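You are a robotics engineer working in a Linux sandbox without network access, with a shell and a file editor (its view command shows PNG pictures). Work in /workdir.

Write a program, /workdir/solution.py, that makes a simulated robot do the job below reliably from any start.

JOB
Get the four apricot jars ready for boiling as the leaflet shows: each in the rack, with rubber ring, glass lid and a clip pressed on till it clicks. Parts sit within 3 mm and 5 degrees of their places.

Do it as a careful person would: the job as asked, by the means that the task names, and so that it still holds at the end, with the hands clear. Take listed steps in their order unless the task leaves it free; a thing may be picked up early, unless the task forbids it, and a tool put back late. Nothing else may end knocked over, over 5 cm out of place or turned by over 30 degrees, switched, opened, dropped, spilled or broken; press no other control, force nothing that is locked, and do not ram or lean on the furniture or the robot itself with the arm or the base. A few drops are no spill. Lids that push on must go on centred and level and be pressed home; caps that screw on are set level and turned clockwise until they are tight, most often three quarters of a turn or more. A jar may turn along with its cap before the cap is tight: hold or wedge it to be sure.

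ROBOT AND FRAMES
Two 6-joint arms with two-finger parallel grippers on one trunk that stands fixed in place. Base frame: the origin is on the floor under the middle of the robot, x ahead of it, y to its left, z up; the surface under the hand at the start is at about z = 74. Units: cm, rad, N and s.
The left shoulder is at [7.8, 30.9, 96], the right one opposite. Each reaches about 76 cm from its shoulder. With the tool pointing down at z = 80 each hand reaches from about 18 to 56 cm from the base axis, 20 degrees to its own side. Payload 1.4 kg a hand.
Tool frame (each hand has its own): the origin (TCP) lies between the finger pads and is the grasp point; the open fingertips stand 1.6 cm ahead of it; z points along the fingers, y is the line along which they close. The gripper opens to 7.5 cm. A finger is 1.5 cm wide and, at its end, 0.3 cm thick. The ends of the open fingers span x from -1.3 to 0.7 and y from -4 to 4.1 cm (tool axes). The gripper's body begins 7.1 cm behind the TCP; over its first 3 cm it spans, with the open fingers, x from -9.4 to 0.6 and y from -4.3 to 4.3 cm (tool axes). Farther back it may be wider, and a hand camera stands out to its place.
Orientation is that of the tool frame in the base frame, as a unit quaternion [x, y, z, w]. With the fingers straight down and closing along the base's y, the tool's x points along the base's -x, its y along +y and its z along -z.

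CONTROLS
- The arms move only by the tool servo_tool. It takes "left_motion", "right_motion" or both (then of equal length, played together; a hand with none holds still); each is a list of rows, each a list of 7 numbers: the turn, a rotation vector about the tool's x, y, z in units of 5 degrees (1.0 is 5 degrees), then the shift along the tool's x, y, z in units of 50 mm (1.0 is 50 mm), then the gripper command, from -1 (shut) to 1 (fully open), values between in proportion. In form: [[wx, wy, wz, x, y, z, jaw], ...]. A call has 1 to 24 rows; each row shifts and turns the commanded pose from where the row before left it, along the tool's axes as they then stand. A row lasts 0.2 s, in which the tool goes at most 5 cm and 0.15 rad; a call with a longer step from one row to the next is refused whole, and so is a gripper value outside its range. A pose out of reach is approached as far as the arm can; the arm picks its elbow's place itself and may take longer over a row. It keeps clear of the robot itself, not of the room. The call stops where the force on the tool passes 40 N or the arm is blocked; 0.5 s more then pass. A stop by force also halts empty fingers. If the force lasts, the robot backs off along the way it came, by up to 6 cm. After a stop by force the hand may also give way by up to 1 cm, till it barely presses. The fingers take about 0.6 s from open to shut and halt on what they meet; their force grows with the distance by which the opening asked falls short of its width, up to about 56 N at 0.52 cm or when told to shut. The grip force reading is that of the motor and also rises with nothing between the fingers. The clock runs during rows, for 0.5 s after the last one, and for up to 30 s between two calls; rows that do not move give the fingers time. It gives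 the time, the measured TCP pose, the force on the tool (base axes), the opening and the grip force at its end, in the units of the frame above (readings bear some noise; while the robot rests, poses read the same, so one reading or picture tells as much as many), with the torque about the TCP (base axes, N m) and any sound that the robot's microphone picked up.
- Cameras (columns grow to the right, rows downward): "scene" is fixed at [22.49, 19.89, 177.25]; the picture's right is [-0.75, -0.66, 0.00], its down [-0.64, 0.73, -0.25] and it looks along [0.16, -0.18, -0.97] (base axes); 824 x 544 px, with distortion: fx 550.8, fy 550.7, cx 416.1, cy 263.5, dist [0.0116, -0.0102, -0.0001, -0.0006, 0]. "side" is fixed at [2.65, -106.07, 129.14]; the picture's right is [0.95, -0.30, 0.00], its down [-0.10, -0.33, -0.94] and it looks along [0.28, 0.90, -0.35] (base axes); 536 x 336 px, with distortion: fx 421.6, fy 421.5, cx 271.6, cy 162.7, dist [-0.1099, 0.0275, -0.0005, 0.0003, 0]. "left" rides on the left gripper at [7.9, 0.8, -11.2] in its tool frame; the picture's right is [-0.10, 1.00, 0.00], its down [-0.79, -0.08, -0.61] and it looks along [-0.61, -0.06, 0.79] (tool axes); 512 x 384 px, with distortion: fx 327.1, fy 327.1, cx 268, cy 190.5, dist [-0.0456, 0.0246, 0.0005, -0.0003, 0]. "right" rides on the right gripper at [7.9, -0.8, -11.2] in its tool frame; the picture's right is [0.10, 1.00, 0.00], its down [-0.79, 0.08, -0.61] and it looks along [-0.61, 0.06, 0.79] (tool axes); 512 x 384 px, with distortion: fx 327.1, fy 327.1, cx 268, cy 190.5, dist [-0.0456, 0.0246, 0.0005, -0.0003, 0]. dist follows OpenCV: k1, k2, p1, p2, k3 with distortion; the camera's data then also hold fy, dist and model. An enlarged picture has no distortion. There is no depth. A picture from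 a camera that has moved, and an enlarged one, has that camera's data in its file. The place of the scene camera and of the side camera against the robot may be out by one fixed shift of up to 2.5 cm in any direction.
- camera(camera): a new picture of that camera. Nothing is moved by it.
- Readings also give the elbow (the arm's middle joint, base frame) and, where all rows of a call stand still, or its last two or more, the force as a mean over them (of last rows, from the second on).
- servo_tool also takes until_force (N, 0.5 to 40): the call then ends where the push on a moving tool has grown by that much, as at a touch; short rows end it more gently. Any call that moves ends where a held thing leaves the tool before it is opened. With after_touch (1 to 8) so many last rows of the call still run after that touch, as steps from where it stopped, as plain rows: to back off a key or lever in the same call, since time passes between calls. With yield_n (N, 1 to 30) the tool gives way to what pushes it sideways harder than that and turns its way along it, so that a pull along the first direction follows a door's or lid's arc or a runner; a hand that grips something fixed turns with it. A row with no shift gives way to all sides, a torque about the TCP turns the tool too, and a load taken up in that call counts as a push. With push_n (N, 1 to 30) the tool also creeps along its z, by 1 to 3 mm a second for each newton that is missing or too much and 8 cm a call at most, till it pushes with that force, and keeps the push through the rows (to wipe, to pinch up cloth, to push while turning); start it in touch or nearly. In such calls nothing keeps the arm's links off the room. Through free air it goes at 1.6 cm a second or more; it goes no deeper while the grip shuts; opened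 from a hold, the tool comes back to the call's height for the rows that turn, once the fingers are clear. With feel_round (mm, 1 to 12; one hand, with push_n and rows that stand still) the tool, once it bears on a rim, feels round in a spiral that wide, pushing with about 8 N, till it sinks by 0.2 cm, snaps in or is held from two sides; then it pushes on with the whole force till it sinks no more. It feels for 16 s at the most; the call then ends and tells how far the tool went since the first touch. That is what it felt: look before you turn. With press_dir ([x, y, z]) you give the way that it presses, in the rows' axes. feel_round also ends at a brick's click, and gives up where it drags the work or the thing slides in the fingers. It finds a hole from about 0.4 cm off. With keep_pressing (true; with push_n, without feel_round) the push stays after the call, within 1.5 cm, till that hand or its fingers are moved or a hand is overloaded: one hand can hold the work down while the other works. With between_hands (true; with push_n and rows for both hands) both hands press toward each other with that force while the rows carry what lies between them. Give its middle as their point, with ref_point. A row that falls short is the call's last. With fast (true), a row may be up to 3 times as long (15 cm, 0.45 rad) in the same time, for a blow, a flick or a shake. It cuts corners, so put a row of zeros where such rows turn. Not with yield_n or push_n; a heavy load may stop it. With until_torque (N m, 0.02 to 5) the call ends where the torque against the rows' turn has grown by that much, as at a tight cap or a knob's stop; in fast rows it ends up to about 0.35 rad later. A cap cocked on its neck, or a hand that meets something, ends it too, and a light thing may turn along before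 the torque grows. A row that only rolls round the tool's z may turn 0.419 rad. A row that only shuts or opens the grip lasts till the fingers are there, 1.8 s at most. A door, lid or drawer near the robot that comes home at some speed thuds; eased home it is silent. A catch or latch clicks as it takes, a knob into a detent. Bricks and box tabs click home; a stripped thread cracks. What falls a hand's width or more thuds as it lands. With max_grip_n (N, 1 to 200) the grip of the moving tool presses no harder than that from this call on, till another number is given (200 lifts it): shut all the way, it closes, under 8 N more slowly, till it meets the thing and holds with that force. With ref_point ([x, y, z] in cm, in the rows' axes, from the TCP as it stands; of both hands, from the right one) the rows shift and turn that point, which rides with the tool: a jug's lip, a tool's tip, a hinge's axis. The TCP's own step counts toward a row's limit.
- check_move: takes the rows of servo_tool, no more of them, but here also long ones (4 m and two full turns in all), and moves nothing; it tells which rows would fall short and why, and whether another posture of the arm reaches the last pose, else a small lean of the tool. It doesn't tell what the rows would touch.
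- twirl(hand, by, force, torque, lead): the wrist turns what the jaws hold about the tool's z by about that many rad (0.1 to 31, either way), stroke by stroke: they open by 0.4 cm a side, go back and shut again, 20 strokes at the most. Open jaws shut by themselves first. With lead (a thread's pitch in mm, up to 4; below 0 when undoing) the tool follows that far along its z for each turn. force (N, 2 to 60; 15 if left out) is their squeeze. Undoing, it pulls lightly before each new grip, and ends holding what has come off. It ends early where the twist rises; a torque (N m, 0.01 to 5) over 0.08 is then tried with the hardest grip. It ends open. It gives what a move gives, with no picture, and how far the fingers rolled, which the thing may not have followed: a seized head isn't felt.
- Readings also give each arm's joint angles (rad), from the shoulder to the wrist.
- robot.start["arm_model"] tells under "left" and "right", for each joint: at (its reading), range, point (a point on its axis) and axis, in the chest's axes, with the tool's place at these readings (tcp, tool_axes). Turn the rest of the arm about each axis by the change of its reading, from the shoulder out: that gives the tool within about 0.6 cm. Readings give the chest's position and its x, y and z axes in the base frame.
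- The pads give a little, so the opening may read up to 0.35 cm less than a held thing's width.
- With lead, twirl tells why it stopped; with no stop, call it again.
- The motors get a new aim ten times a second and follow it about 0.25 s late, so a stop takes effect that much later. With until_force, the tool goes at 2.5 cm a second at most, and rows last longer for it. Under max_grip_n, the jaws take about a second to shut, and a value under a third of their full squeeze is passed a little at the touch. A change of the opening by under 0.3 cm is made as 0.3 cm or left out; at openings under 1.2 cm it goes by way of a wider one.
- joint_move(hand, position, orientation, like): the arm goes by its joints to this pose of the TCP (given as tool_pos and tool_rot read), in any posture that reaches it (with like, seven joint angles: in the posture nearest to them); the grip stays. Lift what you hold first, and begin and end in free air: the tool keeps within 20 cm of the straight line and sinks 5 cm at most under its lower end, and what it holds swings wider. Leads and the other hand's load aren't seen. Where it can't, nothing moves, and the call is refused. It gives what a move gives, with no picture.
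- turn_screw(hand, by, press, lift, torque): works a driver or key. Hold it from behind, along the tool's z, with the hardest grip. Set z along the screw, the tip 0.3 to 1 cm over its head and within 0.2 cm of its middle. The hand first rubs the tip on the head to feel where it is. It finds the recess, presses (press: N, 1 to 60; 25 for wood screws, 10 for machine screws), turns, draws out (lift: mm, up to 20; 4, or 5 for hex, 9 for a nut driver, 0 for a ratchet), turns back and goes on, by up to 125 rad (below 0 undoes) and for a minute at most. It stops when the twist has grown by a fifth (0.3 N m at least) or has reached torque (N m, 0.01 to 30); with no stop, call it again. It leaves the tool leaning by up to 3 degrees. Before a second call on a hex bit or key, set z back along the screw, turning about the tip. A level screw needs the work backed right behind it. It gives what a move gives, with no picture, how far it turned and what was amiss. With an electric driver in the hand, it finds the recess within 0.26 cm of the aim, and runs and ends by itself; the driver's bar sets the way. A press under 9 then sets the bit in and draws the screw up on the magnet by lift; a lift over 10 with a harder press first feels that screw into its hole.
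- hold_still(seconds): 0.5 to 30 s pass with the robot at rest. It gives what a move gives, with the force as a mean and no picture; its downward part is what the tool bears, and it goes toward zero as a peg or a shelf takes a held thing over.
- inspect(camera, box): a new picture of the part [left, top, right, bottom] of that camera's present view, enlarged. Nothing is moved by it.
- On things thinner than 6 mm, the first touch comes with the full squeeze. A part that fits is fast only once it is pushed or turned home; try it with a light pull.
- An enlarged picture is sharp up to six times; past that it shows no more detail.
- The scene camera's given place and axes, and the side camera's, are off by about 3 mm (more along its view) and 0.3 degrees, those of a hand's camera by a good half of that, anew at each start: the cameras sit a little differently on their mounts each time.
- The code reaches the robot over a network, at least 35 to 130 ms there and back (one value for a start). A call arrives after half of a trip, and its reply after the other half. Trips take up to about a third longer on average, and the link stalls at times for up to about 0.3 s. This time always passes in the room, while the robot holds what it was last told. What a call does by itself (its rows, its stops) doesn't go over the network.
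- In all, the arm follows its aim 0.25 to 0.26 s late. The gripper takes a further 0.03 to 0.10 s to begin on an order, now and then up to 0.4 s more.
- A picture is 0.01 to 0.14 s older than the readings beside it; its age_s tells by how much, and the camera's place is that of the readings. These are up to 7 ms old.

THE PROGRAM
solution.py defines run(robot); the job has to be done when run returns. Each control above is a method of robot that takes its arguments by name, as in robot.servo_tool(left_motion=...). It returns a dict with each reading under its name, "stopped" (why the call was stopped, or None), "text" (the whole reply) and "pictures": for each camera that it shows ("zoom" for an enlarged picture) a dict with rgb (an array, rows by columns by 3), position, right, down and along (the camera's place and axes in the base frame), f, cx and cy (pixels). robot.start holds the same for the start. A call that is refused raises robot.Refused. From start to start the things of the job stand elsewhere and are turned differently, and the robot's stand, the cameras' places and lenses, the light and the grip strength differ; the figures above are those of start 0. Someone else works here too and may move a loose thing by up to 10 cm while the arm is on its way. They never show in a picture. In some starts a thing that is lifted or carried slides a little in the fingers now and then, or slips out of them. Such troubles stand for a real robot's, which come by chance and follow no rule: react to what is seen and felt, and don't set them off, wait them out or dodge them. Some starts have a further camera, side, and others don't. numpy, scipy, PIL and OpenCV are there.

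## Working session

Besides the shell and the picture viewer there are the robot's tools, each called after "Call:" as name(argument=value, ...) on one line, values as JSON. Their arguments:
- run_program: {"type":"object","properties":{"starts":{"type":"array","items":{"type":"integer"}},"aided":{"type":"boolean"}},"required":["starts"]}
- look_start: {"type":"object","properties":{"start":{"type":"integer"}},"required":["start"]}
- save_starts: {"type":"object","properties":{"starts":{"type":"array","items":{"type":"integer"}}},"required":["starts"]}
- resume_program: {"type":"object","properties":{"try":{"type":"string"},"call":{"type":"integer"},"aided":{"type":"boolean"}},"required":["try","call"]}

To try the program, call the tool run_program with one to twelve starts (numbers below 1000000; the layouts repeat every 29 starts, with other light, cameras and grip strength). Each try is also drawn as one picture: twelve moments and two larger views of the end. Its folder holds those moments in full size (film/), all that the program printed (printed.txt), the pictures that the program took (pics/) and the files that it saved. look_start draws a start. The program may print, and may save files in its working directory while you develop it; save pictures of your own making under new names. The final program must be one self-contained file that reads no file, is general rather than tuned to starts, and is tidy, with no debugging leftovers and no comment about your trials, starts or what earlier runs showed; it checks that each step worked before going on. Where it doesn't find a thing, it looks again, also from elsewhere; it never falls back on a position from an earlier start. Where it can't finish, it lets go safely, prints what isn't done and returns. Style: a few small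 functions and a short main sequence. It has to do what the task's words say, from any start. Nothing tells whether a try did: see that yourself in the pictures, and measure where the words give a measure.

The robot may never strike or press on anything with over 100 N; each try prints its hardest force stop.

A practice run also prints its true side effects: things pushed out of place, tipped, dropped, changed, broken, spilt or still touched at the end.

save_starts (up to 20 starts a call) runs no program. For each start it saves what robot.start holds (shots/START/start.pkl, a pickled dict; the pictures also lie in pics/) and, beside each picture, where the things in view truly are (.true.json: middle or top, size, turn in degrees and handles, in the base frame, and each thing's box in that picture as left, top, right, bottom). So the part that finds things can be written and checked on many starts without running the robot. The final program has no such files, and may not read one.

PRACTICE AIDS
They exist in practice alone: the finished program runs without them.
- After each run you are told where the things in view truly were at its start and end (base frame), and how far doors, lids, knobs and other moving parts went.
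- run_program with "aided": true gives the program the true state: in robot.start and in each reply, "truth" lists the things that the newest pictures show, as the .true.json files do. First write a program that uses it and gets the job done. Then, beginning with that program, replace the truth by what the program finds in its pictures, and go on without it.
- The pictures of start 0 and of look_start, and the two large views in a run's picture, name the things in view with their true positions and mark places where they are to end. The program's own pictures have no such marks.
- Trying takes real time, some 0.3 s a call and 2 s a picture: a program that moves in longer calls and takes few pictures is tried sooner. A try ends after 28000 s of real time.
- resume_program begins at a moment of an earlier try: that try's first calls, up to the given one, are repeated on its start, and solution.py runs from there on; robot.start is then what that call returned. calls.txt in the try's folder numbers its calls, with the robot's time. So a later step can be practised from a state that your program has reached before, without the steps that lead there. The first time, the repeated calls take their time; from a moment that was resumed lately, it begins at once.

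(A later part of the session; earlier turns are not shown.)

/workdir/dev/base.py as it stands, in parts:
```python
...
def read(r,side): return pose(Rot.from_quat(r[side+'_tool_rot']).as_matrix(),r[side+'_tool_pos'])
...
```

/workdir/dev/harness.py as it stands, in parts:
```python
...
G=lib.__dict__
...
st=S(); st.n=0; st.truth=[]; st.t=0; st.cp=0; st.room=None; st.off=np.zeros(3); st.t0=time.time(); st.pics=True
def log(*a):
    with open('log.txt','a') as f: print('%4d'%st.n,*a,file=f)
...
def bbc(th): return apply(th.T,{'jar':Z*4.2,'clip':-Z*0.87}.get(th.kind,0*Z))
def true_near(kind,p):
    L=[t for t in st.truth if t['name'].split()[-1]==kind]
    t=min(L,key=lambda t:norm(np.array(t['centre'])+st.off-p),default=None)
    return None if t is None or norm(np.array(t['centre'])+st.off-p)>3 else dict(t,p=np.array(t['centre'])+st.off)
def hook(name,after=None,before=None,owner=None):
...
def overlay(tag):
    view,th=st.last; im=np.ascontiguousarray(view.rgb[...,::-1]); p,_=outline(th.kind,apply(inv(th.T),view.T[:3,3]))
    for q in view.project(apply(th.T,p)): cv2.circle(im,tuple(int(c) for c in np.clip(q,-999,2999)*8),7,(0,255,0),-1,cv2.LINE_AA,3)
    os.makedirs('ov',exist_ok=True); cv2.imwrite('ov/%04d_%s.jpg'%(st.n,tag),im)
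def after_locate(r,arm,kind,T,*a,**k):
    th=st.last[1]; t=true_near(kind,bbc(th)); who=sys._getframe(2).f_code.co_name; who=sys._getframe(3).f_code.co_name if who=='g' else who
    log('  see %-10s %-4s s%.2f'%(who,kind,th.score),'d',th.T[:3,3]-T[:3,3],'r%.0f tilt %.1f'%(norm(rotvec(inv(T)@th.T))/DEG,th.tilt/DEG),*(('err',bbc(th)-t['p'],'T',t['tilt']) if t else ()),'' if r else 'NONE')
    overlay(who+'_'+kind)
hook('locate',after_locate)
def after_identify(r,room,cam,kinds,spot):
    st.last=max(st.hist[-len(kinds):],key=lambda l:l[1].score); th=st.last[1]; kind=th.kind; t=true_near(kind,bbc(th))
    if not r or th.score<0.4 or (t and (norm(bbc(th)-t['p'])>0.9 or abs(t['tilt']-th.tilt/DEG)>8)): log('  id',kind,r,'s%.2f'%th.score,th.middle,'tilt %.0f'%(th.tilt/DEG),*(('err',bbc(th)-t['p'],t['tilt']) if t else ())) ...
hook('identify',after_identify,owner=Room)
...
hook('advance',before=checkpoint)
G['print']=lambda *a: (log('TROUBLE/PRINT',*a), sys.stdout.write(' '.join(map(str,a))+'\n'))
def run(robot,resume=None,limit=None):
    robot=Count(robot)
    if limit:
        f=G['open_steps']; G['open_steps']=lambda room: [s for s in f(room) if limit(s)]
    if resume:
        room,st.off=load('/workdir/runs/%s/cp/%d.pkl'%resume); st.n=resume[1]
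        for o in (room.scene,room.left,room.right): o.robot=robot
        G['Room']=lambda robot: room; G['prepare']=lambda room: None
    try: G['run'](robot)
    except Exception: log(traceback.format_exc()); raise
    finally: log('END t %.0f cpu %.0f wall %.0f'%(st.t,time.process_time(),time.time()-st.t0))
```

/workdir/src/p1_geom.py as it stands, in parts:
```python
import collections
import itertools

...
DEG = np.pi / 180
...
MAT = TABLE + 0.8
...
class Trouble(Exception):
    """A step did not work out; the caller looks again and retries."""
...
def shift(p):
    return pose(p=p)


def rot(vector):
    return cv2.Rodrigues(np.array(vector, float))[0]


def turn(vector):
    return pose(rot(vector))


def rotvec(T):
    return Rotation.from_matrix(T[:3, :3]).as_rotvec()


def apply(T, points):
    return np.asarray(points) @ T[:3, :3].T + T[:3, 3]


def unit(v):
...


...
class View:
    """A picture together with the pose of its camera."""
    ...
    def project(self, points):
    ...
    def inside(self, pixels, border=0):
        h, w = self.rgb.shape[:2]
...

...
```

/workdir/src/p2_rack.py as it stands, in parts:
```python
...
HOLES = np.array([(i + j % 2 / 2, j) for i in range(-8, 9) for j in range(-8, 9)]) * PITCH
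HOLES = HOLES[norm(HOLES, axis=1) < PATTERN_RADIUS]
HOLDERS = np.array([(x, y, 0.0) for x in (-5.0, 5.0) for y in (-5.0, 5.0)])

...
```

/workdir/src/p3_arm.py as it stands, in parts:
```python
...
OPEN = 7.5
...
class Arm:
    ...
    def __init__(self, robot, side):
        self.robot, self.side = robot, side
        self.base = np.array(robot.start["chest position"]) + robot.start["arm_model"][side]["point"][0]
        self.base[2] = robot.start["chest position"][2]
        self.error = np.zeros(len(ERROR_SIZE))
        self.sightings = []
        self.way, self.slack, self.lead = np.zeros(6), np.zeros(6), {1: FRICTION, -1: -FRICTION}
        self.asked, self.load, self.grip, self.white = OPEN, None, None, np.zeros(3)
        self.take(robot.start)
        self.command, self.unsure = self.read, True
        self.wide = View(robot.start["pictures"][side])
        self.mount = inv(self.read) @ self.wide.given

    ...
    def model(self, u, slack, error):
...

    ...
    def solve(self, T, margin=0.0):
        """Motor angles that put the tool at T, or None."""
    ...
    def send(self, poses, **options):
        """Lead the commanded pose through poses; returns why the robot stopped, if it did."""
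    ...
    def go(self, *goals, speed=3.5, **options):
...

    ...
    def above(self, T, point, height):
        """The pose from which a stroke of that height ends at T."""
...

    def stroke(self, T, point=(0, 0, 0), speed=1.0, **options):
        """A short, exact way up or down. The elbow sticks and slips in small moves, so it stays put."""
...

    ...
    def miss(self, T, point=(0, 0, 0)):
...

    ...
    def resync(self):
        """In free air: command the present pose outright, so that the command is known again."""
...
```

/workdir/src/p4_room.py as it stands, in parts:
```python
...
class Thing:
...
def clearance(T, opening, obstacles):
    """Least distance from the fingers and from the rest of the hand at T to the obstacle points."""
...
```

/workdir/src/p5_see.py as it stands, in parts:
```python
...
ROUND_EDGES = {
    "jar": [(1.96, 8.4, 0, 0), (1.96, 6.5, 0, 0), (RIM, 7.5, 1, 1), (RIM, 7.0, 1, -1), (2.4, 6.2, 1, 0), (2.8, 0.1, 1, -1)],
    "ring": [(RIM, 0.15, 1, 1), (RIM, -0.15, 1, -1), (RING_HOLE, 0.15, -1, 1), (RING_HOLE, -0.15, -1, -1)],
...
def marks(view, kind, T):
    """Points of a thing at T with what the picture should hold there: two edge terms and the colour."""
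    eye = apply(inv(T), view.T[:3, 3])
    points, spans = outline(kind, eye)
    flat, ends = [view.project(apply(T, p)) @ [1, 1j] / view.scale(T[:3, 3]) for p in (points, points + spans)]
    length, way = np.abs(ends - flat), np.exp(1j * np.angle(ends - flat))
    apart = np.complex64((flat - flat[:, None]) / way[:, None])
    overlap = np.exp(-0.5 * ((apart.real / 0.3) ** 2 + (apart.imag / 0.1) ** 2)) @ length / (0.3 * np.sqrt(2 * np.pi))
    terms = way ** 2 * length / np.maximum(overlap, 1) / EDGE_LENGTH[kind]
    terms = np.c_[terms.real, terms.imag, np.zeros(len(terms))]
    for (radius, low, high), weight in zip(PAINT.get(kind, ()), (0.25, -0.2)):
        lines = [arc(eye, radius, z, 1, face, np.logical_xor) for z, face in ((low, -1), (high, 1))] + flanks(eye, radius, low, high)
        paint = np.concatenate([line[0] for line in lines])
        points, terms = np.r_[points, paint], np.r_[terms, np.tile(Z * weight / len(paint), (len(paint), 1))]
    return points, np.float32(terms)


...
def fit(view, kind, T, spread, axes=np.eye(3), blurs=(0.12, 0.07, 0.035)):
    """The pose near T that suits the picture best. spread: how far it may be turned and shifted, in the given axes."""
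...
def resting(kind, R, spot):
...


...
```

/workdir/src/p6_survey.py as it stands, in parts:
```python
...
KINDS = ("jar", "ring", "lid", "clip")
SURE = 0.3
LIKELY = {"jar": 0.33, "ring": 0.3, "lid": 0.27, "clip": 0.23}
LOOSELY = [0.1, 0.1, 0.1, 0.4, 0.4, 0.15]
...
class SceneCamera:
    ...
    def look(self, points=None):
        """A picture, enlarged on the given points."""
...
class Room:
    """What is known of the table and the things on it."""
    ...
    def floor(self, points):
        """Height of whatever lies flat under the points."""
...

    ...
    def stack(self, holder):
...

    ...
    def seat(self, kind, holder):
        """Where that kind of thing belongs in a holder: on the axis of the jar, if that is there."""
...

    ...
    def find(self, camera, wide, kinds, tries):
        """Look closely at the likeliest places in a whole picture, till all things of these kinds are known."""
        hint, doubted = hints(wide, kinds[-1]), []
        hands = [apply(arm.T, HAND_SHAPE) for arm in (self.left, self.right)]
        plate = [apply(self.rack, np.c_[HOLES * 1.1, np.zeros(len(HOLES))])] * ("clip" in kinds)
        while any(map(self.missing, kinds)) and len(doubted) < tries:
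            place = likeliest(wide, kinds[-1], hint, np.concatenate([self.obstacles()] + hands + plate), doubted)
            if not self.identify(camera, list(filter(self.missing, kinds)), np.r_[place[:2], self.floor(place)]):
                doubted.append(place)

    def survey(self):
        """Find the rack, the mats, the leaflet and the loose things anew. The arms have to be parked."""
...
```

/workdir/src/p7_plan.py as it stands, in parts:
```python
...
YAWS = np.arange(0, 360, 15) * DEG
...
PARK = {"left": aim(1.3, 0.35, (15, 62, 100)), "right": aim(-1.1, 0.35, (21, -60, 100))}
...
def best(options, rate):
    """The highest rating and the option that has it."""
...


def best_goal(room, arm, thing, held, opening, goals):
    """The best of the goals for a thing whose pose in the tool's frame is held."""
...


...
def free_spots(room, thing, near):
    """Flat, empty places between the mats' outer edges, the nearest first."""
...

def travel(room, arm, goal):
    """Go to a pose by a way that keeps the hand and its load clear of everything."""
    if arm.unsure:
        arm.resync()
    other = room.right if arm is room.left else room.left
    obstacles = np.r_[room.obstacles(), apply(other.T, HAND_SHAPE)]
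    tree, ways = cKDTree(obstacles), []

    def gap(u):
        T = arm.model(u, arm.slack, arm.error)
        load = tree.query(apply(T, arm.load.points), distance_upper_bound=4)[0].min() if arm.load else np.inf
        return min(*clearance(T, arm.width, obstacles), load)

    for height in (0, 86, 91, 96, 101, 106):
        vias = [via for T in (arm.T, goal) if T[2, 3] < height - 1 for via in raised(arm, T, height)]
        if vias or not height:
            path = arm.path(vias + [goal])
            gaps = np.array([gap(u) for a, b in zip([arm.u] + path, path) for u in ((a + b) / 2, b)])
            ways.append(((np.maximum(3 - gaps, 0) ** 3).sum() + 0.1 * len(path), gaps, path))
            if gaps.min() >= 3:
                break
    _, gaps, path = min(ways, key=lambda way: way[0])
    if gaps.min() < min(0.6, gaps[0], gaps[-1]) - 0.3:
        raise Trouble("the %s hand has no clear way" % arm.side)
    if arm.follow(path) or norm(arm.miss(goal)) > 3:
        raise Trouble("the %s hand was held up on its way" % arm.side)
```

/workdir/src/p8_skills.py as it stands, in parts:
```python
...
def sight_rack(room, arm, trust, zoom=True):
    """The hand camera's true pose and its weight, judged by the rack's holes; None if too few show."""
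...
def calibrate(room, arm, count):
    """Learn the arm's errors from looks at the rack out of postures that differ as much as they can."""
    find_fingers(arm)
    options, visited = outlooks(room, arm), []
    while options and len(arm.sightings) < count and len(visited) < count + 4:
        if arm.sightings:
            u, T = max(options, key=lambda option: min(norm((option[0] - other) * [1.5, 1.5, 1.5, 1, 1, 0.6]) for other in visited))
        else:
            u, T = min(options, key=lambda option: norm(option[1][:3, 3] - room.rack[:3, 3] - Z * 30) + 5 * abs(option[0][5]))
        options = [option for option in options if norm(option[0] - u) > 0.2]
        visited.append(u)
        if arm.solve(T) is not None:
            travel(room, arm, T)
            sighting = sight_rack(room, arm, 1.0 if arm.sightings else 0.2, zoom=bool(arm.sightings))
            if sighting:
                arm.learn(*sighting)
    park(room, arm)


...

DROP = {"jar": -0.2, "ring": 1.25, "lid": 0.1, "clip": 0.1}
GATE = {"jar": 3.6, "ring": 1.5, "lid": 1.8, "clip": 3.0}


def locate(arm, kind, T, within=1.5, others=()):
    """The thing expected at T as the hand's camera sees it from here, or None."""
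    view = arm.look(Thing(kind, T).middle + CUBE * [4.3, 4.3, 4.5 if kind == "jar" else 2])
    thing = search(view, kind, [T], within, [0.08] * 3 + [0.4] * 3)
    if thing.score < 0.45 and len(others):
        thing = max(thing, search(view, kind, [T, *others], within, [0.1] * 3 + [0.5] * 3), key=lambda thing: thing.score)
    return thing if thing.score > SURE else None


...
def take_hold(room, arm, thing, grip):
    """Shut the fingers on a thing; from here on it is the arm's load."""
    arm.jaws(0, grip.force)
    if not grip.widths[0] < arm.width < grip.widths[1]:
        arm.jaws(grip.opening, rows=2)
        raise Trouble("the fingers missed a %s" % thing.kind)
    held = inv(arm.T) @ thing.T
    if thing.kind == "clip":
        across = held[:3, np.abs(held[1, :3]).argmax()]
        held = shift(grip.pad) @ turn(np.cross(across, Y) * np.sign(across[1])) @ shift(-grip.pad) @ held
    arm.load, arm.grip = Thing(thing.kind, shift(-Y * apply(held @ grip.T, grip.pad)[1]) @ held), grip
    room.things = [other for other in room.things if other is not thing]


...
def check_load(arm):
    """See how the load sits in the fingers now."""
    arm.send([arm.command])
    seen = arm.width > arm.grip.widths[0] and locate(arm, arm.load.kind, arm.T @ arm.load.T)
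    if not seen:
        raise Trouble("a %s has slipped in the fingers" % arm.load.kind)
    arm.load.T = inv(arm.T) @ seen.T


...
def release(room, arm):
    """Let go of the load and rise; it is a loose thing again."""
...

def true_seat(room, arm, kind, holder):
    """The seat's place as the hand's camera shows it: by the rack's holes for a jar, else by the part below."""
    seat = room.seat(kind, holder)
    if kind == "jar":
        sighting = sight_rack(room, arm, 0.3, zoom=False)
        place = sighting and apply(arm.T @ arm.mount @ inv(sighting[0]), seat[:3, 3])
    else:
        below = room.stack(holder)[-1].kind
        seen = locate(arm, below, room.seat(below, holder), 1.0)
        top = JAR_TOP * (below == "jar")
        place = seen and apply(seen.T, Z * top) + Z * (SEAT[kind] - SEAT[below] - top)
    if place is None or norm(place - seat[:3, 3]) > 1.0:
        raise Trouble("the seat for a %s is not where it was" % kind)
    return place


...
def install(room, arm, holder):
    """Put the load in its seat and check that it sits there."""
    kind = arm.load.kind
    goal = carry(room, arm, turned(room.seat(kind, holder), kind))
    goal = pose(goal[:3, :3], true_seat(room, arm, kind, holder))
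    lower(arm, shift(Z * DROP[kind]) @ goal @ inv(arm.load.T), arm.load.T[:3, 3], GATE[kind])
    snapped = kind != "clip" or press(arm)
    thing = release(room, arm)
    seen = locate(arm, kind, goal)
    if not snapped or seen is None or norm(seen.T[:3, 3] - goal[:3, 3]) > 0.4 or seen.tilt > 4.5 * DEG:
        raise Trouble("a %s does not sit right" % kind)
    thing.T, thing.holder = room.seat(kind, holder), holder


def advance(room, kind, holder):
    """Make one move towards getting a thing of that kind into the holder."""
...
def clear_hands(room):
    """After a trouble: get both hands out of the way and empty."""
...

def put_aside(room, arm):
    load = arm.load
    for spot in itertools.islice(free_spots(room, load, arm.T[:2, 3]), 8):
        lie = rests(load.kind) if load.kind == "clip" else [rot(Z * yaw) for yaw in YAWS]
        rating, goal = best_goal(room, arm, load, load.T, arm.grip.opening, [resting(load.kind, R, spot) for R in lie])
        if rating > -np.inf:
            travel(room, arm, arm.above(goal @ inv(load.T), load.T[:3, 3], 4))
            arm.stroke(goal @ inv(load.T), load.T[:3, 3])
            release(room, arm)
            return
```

View /workdir/tmp/m.png

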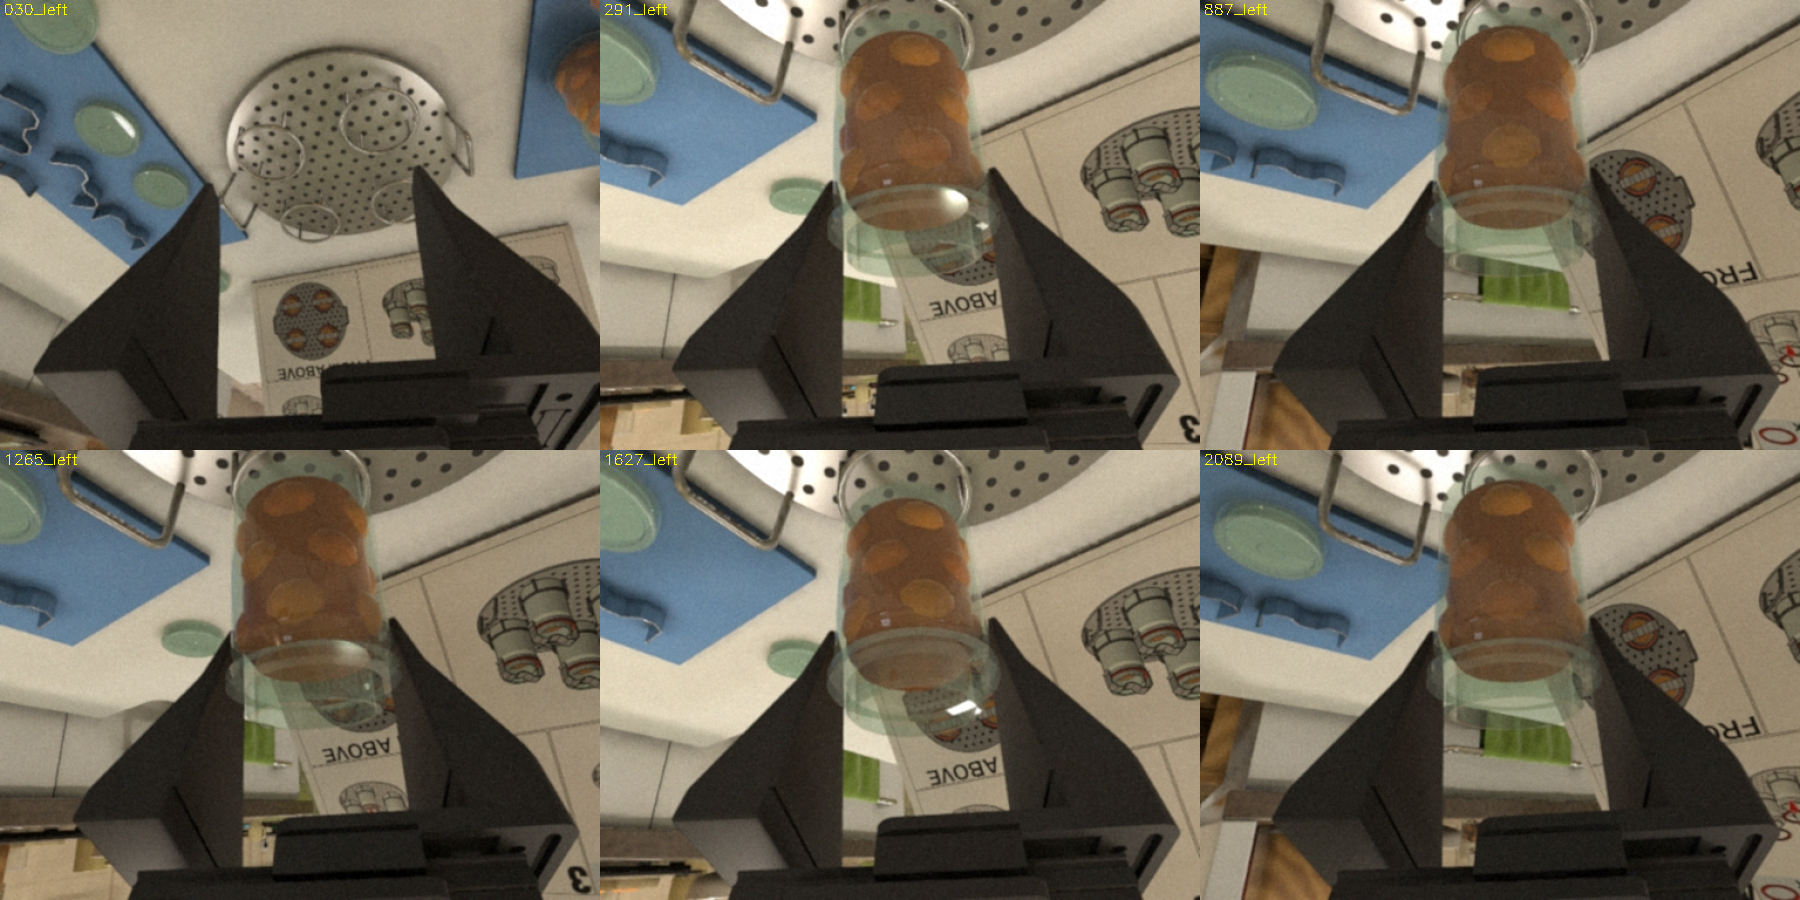

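```bash
cd /workdir && python - <<'E'
def sub(f,a,b,n=1):
    s=open(f).read(); assert a in s,(f,a); open(f,'w').write(s.replace(a,b) if n==0 else s.replace(a,b,n))
f='src/p2_rack.py'
sub(f,"HOLDERS = ","DISC = np.c_[HOLES, np.zeros(len(HOLES))]\nHOLDERS = ")
f='src/p5_see.py'
sub(f,"(2.4, 6.2, 1, 0), (2.8, 0.1, 1, -1)]","(2.4, 6.2, 1, 0), (2.4, 0.5, 1, -1), (2.8, 0.1, 1, -1)]")
sub(f,"    return points, np.float32(terms)\n","    return points, np.float32(terms / max(view.inside(view.project(apply(T, points))).mean(), 0.7))\n")
f='src/p6_survey.py'
sub(f,"np.c_[HOLES * 1.1, np.zeros(len(HOLES))]","1.1 * DISC")
sub(f,"SURE = 0.3\n","SURE = 0.25\n")
f='src/p7_plan.py'
sub(f,'''def travel(room, arm, goal):''','''def leeway(arm, T, obstacles):
    """Least distance from the hand at T and its load to the obstacles (a tree of points)."""
    load = obstacles.query(apply(T, arm.load.points), distance_upper_bound=4)[0].min() if arm.load else np.inf
    return min(*clearance(T, arm.width, obstacles.data), load)


def travel(room, arm, goal):''')
sub(f,'''    obstacles = np.r_[room.obstacles(), apply(other.T, HAND_SHAPE)]
    tree, ways = cKDTree(obstacles), []

    def gap(u):
        T = arm.model(u, arm.slack, arm.error)
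        load = tree.query(apply(T, arm.load.points), distance_upper_bound=4)[0].min() if arm.load else np.inf
        return min(*clearance(T, arm.width, obstacles), load)

''','''    obstacles, ways = cKDTree(np.r_[room.obstacles(), apply(other.T, HAND_SHAPE)]), []
''')
sub(f,'''            gaps = np.array([gap(u) for a, b in zip([arm.u] + path, path) for u in ((a + b) / 2, b)])''',
'''            gaps = np.array([leeway(arm, arm.model(u, arm.slack, arm.error), obstacles)
                             for a, b in zip([arm.u] + path, path) for u in ((a + b) / 2, b)])''')
f='src/p8_skills.py'
sub(f,'''        if arm.solve(T) is not None:
            travel(room, arm, T)
''','''        with contextlib.suppress(Trouble):
            travel(room, arm, T)
''')
sub('src/p1_geom.py',"import itertools","import contextlib\nimport itertools")
sub(f,'''def locate(arm, kind, T, within=1.5, others=()):
    """The thing expected at T as the hand's camera sees it from here, or None."""
    view = arm.look(Thing(kind, T).middle + CUBE * [4.3, 4.3, 4.5 if kind == "jar" else 2])
''','''def close_up(arm, kind, T):
    return arm.look(Thing(kind, T).middle + CUBE * [4.3, 4.3, 4.5 if kind == "jar" else 2])


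def locate(arm, kind, T, within=1.5, others=()):
    """The thing expected at T as the hand's camera sees it from here, or None."""
    view = close_up(arm, kind, T)
''')
sub(f,'''    arm.send([arm.command])
    seen = arm.width > arm.grip.widths[0] and locate(arm, arm.load.kind, arm.T @ arm.load.T)
    if not seen:
        raise Trouble("a %s has slipped in the fingers" % arm.load.kind)
    arm.load.T = inv(arm.T) @ seen.T
''','''    load, T, pad = arm.load, arm.T, shift(arm.grip.pad)
    view = close_up(arm, load.kind, T @ load.T)
    slides = ([np.eye(4)] + [shift(way) for way in (0.6 * X, -0.6 * X, -0.6 * Z, 0.6 * Z, 1.2 * Z)]
              + [pad @ turn(Y * angle) @ inv(pad) for angle in (0.2, -0.2, 0.45, -0.45)])
    fits = [fit(view, load.kind, T @ slide @ load.T, [0.05, 0.08, 0.05, 0.3, 0.08, 0.3], T[:3, :3]) for slide in slides]
    seen = max(fits, key=lambda thing: thing.score + 0.03 * (thing is fits[0]))
    if seen.score < SURE or arm.width < arm.grip.widths[0]:
        raise Trouble("a %s has slipped in the fingers" % load.kind)
    load.T = inv(T) @ seen.T
''')
sub(f,'''    if kind == "jar":
        sighting = sight_rack(room, arm, 0.3, zoom=False)
        place = sighting and apply(arm.T @ arm.mount @ inv(sighting[0]), seat[:3, 3])
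''','''    if kind == "jar":
        hover = arm.T
        travel(room, arm, vantage(room, arm))
        sighting = sight_rack(room, arm, 0.3)
        place = sighting and apply(arm.T @ arm.mount @ inv(sighting[0]), seat[:3, 3])
        travel(room, arm, hover if place is None else shift(place - seat[:3, 3]) @ hover)
''')
sub(f,'''def true_seat(''','''def vantage(room, arm):
    """The nearest pose behind the present one from which the hand's camera sees most of the rack."""
    ahead, obstacles = unit((arm.T @ arm.mount)[:3, 2] * [1, 1, 0]), cKDTree(room.obstacles())

    def rate(T):
        view = View(arm.wide.picture, T @ arm.mount)
        holes = view.inside(view.project(apply(room.rack, DISC))).sum()
        free = arm.solve(T, 0.03) is not None and leeway(arm, T, obstacles) > 1.2
        return min(holes, 100) - 2 * norm(arm.miss(T)) - 200 * (not free)

    return best([shift(Z * up - ahead * back) @ arm.T for back in range(0, 21, 3) for up in (0, 4)], rate)[1]


def true_seat(''')
sub(f,'''    if not snapped or seen is None or norm(seen.T[:3, 3] - goal[:3, 3]) > 0.4 or seen.tilt > 4.5 * DEG:''',
'''    if not snapped or seen is None or norm(seen.middle - Thing(kind, goal).middle) > PLAY[kind] or seen.tilt > 4.5 * DEG:''')
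sub(f,'''GATE = {''','''PLAY = {"jar": 0.8, "ring": 0.4, "lid": 0.4, "clip": 0.4}
GATE = {''')
sub(f,'''    arm.load, arm.grip = Thing(thing.kind, shift''','''    arm.source = thing.T
    arm.load, arm.grip = Thing(thing.kind, shift''')
s=open(f).read(); s=s[:s.index("def put_aside")]+'''def put_aside(room, arm):
    """Set the load down where it came from if that was a flat place, else on the nearest free spot."""
    load, source = arm.load, Thing(arm.load.kind, arm.source).points
    spots = list(itertools.islice(free_spots(room, load, arm.T[:2, 3]), 12))
    if load.kind != "ring" and source[:, 2].min() < MAT + 0.6:
        spots.insert(0, np.r_[source.mean(0)[:2], room.floor(source).max()])
    lie = [rot(Z * yaw) @ R for yaw in YAWS for R in LYING[load.kind]]
    for spot in spots:
        rating, goal = best_goal(room, arm, load, load.T, arm.grip.opening, [resting(load.kind, R, spot) for R in lie])
        if rating > -np.inf:
            travel(room, arm, arm.above(goal @ inv(load.T), load.T[:3, 3], 4))
            arm.stroke(goal @ inv(load.T), load.T[:3, 3])
            release(room, arm)
            return
    raise Trouble("there is no place for the %s in the %s hand" % (load.kind, arm.side))
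'''
s=s.replace('''DROP = {''','''LYING = {"jar": [np.eye(3)], "ring": [np.eye(3)], "lid": [np.eye(3)], "clip": [rot(X * roll * DEG) for roll in (0, 65, 90, -65, -90, 180)]}
DROP = {''')
open(f,'w').write(s)
sub('src/p3_arm.py',"self.asked, self.load, self.grip, self.white = OPEN, None, None, np.zeros(3)","self.asked, self.white = OPEN, np.zeros(3)\n        self.load, self.grip, self.source = None, None, None")
f='dev/harness.py'
sub(f,"def after_identify","""st.fits=[]
def after_fit(r,view,*a,**k): st.fits=st.fits[-9:]+[(view,r)]
hook('fit',after_fit)
def dump(tag,view,**k):
    os.makedirs('dump',exist_ok=True); pickle.dump(dict(pic=view.picture,T=view.T,white=view.white,truth=st.truth,off=st.off,**k),open('dump/%04d_%s.pkl'%(st.n,tag),'wb'))
_cl=G['check_load']
def check_load(arm):
    old=arm.load.T.copy()
    try: _cl(arm)
    finally:
        k=max(range(10),key=lambda k:st.fits[k][1].score+0.03*(k==0)); st.last=st.fits[k]; th=st.last[1]; t=true_near(th.kind,bbc(th)); new=inv(arm.T)@th.T
        log('  load %s #%d s%.2f (%.2f) w%.2f'%(th.kind,k,th.score,st.fits[0][1].score,arm.width),'d',apply(new,SHAPE[th.kind].mean(0))-apply(old,SHAPE[th.kind].mean(0)),'r',(rotvec(new@inv(old))/DEG).round(0),'tilt %.1f'%(th.tilt/DEG),*(('err',bbc(th)-t['p'],'T',t['tilt']) if t else ())); overlay('load_'+th.kind); dump('load_'+th.kind,st.last[0],tool=arm.T,old=old,found=th.T)
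G['check_load']=check_load
_tr=G['travel']
def travel(room,arm,goal):
    try: _tr(room,arm,goal)
    except Trouble as e: log('  TRAVEL',e,'goal',goal[:3,3],arm.solve(goal,-0.04),'at',arm.T[:3,3],arm.u,arm.reply['text'][:300]); raise
G['travel']=travel
def after_identify""")
sub(f,"    overlay(who+'_'+kind)\n","    overlay(who+'_'+kind); dump(who+'_'+kind,st.last[0],guess=T,found=th.T,tool=arm.T)\n")
sub(f,"G['print']=lambda *a: (log('TROUBLE/PRINT',*a), sys.stdout.write(' '.join(map(str,a))+'\\n'))","""st.troubles=0
def _print(*a):
    log('TROUBLE/PRINT',*a); st.troubles+=1
    if st.troubles>st.most: log('END t %.0f cpu %.0f wall %.0f'%(st.t,time.process_time(),time.time()-st.t0)); raise Enough
class Enough(BaseException): pass
G['print']=_print""")
sub(f,"def run(robot,resume=None,limit=None):\n","def run(robot,resume=None,limit=None,most=3):\n    st.most=most\n")
sub(f,"    except Exception: log(","    except Enough: pass\n    except Exception: log(")
sub(f,"if not r or th.score<0.4 or (t and (norm(bbc(th)-t['p'])>0.9 or abs(t['tilt']-th.tilt/DEG)>8))","if not r or th.score<0.3 or (t and (norm(bbc(th)-t['p'])>1.3 or abs(t['tilt']-th.tilt/DEG)>15))")
E
cat > src/p9_main.py <<'E'


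# ---------------------------------------------------------------- the job

def open_steps(room):
    """What is left to do, in the leaflet's order; the far holders come first."""
    holders = np.argsort(-norm(apply(room.rack, HOLDERS) - room.left.base, axis=1))
    return [(kind, holder) for level, kind in enumerate(KINDS) for holder in holders if len(room.stack(holder)) <= level]


def prepare(room):
    for arm in (room.left, room.right):
        arm.resync()
        arm.go(PARK[arm.side])
    room.survey()
    calibrate(room, room.left, 7)
    calibrate(room, room.right, 5)


def run(robot):
    room = Room(robot)
    prepare(room)
    troubled = False
    for _ in range(60):
        if not open_steps(room):
            break
        try:
            if troubled:
                clear_hands(room)
                room.survey()
                troubled = False
            advance(room, *open_steps(room)[0])
        except Trouble as trouble:
            print(trouble)
            troubled, room.unease = True, min(room.unease + 0.05, 0.3)
    clear_hands(room)
    print("not done: %s" % open_steps(room) if open_steps(room) else "all four jars are ready")
E
cd dev && OMP_NUM_THREADS=1 python j1.py | awk '{print $1,$2}' | tr '\n' ' '; python -c "import harness"
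```

```text
ov/0056_approach_jar.jpg 0.41 ov/0080_approach_jar.jpg 0.47 ov/0104_approach_jar.jpg 0.48 ov/0116_check_load_jar.jpg 0.40 ov/0145_approach_jar.jpg 0.37 ov/0170_approach_jar.jpg 0.45 ov/0196_approach_jar.jpg 0.43 ov/0221_approach_jar.jpg 0.44 ov/0246_approach_jar.jpg 0.46 ov/0258_check_load_jar.jpg 0.45 ov/0289_approach_jar.jpg 0.39 ov/0314_approach_jar.jpg 0.46 ov/0338_approach_jar.jpg 0.48 ov/0349_check_load_jar.jpg 0.47 ov/0383_approach_jar.jpg 0.39 ov/0416_approach_jar.jpg 0.39 ov/0443_approach_jar.jpg 0.35 ov/0477_approach_jar.jpg 0.46 ov/0843_check_load_jar.jpg 0.48 ov/1220_check_load_jar.jpg 0.47 ov/1582_check_load_jar.jpg 0.49 ov/2044_check_load_jar.jpg 0.48 
```

Call:
run_program(starts=[1,8,7], aided=true)

```text
start 1: the program crashed; ended at 68 s after 41 calls; force stops 0; side effects: none; picture: runs/028_start1/film.png
truly, at the start (base frame, cm): boiling rack middle [48.2, 18.2, 76.4], turned -88.0 degrees; apricot jar middle [28.0, 39.1, 78.7], turned 109.0 degrees; rubber ring middle [33.8, 48.5, 75.9], turned -90.0 degrees; glass lid middle [31.2, 4.0, 75.1], turned 92.0 degrees; apricot jar middle [41.6, 38.7, 79.0], turned -90.0 degrees; rubber ring middle [41.6, 48.5, 75.9], turned -90.0 degrees; glass lid middle [41.5, -0.6, 75.4], turned -90.0 degrees; apricot jar middle [49.4, 38.7, 79.0], turned -90.0 degrees; rubber ring middle [49.4, 48.5, 75.9], turned -90.0 degrees; glass lid middle [49.3, -0.6, 75.4], turned -90.0 degrees; apricot jar middle [57.2, 38.7, 79.0], turned -90.0 degrees; rubber ring middle [57.2, 48.5, 75.9], turned -90.0 degrees; glass lid middle [58.6, -0.8, 75.4], turned -84.0 degrees; spring clip middle [38.7, -9.9, 75.6], turned -18.0 degrees; spring clip middle [40.9, -16.5, 75.3], turned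 19.0 degrees; spring clip middle [63.0, -12.0, 75.3], turned 167.0 degrees
truly, at the end (base frame, cm): boiling rack middle [48.2, 18.2, 76.4], turned -88.0 degrees; apricot jar middle [28.0, 39.1, 78.7], turned 109.0 degrees; rubber ring middle [33.8, 48.5, 75.9], turned -90.0 degrees; glass lid middle [31.2, 4.0, 75.1], turned 92.0 degrees; apricot jar middle [41.6, 38.7, 79.0], turned -90.0 degrees; rubber ring middle [41.6, 48.5, 75.9], turned -90.0 degrees; glass lid middle [41.5, -0.6, 75.4], turned -90.0 degrees; apricot jar middle [48.8, 39.0, 79.0], turned -77.0 degrees; rubber ring middle [49.4, 48.5, 75.9], turned -90.0 degrees; glass lid middle [49.3, -0.6, 75.4], turned -90.0 degrees; apricot jar middle [57.2, 38.7, 79.0], turned -90.0 degrees; rubber ring middle [57.2, 48.5, 75.9], turned -90.0 degrees; glass lid middle [58.6, -0.8, 75.4], turned -84.0 degrees; spring clip middle [38.7, -9.9, 75.6], turned -18.0 degrees; spring clip middle [40.9, -16.5, 75.3], turned 19.0 degrees; spring clip middle [63.0, -12.0, 75.3], turned 167.0 degrees
Traceback (most recent call last):
  File "solution.py", line 4, in run
    def run(robot): harness.run(robot)
                    ~~~~~~~~~~~^^^^^^^
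  File "/workdir/dev/harness.py", line 112, in run
    try: G['run'](robot)
         ~~~~~~~~^^^^^^^
  File "/workdir/src/p9_main.py", line 22, in run
    prepare(room)
    ~~~~~~~^^^^^^
  File "/workdir/src/p9_main.py", line 16, in prepare
    calibrate(room, room.left, 7)
    ~~~~~~~~~^^^^^^^^^^^^^^^^^^^^
  File "/workdir/src/p8_skills.py", line 54, in calibrate
    park(room, arm)
    ~~~~^^^^^^^^^^^
  File "/workdir/src/p8_skills.py", line 7, in park
    travel(room, arm, PARK[arm.side])
    ~~~~~~^^^^^^^^^^^^^^^^^^^^^^^^^^^
  File "/workdir/dev/harness.py", line 61, in travel
    try: _tr(room,arm,goal)
         ~~~^^^^^^^^^^^^^^^
  File "/workdir/src/p7_plan.py", line 224, in travel
    raise Trouble("the %s hand was held up on its way" % arm.side)
lib.Trouble: the left hand was held up on its way

start 8: the program ran to its end; ended at 427 s after 312 calls; force stops 0; side effects: boil jar3 is still touched; picture: runs/028_start8/film.png
truly, at the start (base frame, cm): boiling rack middle [51.8, 12.5, 76.4], turned -90.0 degrees; apricot jar middle [32.8, 34.9, 79.0], turned -94.0 degrees; rubber ring middle [33.5, 44.6, 75.9], turned -94.0 degrees; glass lid middle [30.8, -2.7, 75.3], turned -156.0 degrees; apricot jar middle [40.6, 34.3, 79.0], turned -94.0 degrees; rubber ring middle [41.3, 44.1, 75.9], turned -94.0 degrees; glass lid middle [40.4, -6.3, 75.4], turned -89.0 degrees; apricot jar middle [48.4, 33.8, 79.0], turned -94.0 degrees; rubber ring middle [49.1, 43.5, 75.9], turned -94.0 degrees; glass lid middle [48.2, -6.2, 75.4], turned -89.0 degrees; apricot jar middle [65.9, 40.2, 78.2], turned 178.0 degrees; rubber ring middle [56.9, 43.0, 75.9], turned -94.0 degrees; glass lid middle [66.6, -12.1, 74.6], turned 104.0 degrees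; spring clip middle [36.8, -13.7, 75.6], turned 121.0 degrees; spring clip middle [40.8, -21.9, 75.5], turned -118.0 degrees; spring clip middle [44.4, -14.1, 75.6], turned 150.0 degrees
truly, at the end (base frame, cm): boiling rack middle [51.7, 12.5, 76.4], turned -90.0 degrees; apricot jar middle [56.6, 7.4, 79.1], turned -128.0 degrees; rubber ring middle [33.5, 44.6, 75.9], turned -94.0 degrees; glass lid middle [30.8, -2.7, 75.3], turned -156.0 degrees; apricot jar middle [37.6, 25.8, 76.8], turned 89.0 degrees; rubber ring middle [41.3, 44.1, 75.9], turned -94.0 degrees; glass lid middle [40.4, -6.3, 75.4], turned -89.0 degrees; apricot jar middle [56.6, 17.4, 79.1], turned -104.0 degrees; rubber ring middle [49.1, 43.5, 75.9], turned -94.0 degrees; glass lid middle [48.2, -6.2, 75.4], turned -89.0 degrees; apricot jar middle [46.8, 17.4, 79.1], turned 156.0 degrees; rubber ring middle [56.9, 43.0, 75.9], turned -94.0 degrees; glass lid middle [66.6, -12.1, 74.6], turned 104.0 degrees; spring clip middle [36.8, -13.7, 75.6], turned 121.0 degrees; spring clip middle [40.8, -21.9, 75.5], turned -118.0 degrees; spring clip middle [44.4, -14.1, 75.6], turned 150.0 degrees

start 7: the program ran to its end; ended at 116 s after 83 calls; force stops 0; side effects: none; picture: runs/028_start7/film.png
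truly, at the start (base frame, cm): boiling rack middle [51.4, 17.1, 76.4], turned -90.0 degrees; apricot jar middle [33.8, 38.7, 79.0], turned -90.0 degrees; rubber ring middle [33.8, 48.5, 75.9], turned -90.0 degrees; glass lid middle [33.8, -0.5, 75.4], turned -90.0 degrees; apricot jar middle [41.6, 38.7, 79.0], turned -90.0 degrees; rubber ring middle [41.6, 48.5, 75.9], turned -90.0 degrees; glass lid middle [41.6, -0.5, 75.4], turned -90.0 degrees; apricot jar middle [49.4, 38.7, 79.0], turned -90.0 degrees; rubber ring middle [49.4, 48.5, 75.9], turned -90.0 degrees; glass lid middle [49.4, -0.5, 75.4], turned -90.0 degrees; apricot jar middle [62.7, 40.1, 78.7], turned -15.0 degrees; rubber ring middle [57.2, 48.5, 75.9], turned -90.0 degrees; glass lid middle [58.3, -4.4, 75.4], turned 5.0 degrees; spring clip middle [40.2, -27.8, 74.8], turned -8.0 degrees; spring clip middle [48.5, -9.1, 75.6], turned -2.0 degrees; spring clip middle [35.6, -20.3, 74.8], turned -70.0 degrees
truly, at the end (base frame, cm): boiling rack middle [51.4, 17.1, 76.4], turned -90.0 degrees; apricot jar middle [33.8, 38.7, 79.0], turned -90.0 degrees; rubber ring middle [33.8, 48.5, 75.9], turned -90.0 degrees; glass lid middle [33.8, -0.5, 75.4], turned -90.0 degrees; apricot jar middle [41.6, 38.7, 79.0], turned -90.0 degrees; rubber ring middle [41.6, 48.5, 75.9], turned -90.0 degrees; glass lid middle [41.6, -0.5, 75.4], turned -90.0 degrees; apricot jar middle [49.4, 38.7, 79.0], turned -90.0 degrees; rubber ring middle [49.4, 48.5, 75.9], turned -90.0 degrees; glass lid middle [49.4, -0.5, 75.4], turned -90.0 degrees; apricot jar middle [62.7, 40.1, 78.7], turned -15.0 degrees; rubber ring middle [57.2, 48.5, 75.9], turned -90.0 degrees; glass lid middle [58.3, -4.4, 75.4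], turned 5.0 degrees; spring clip middle [40.2, -27.8, 74.8], turned -8.0 degrees; spring clip middle [48.5, -9.1, 75.6], turned -2.0 degrees; spring clip middle [35.6, -20.3, 74.8], turned -70.0 degrees
```

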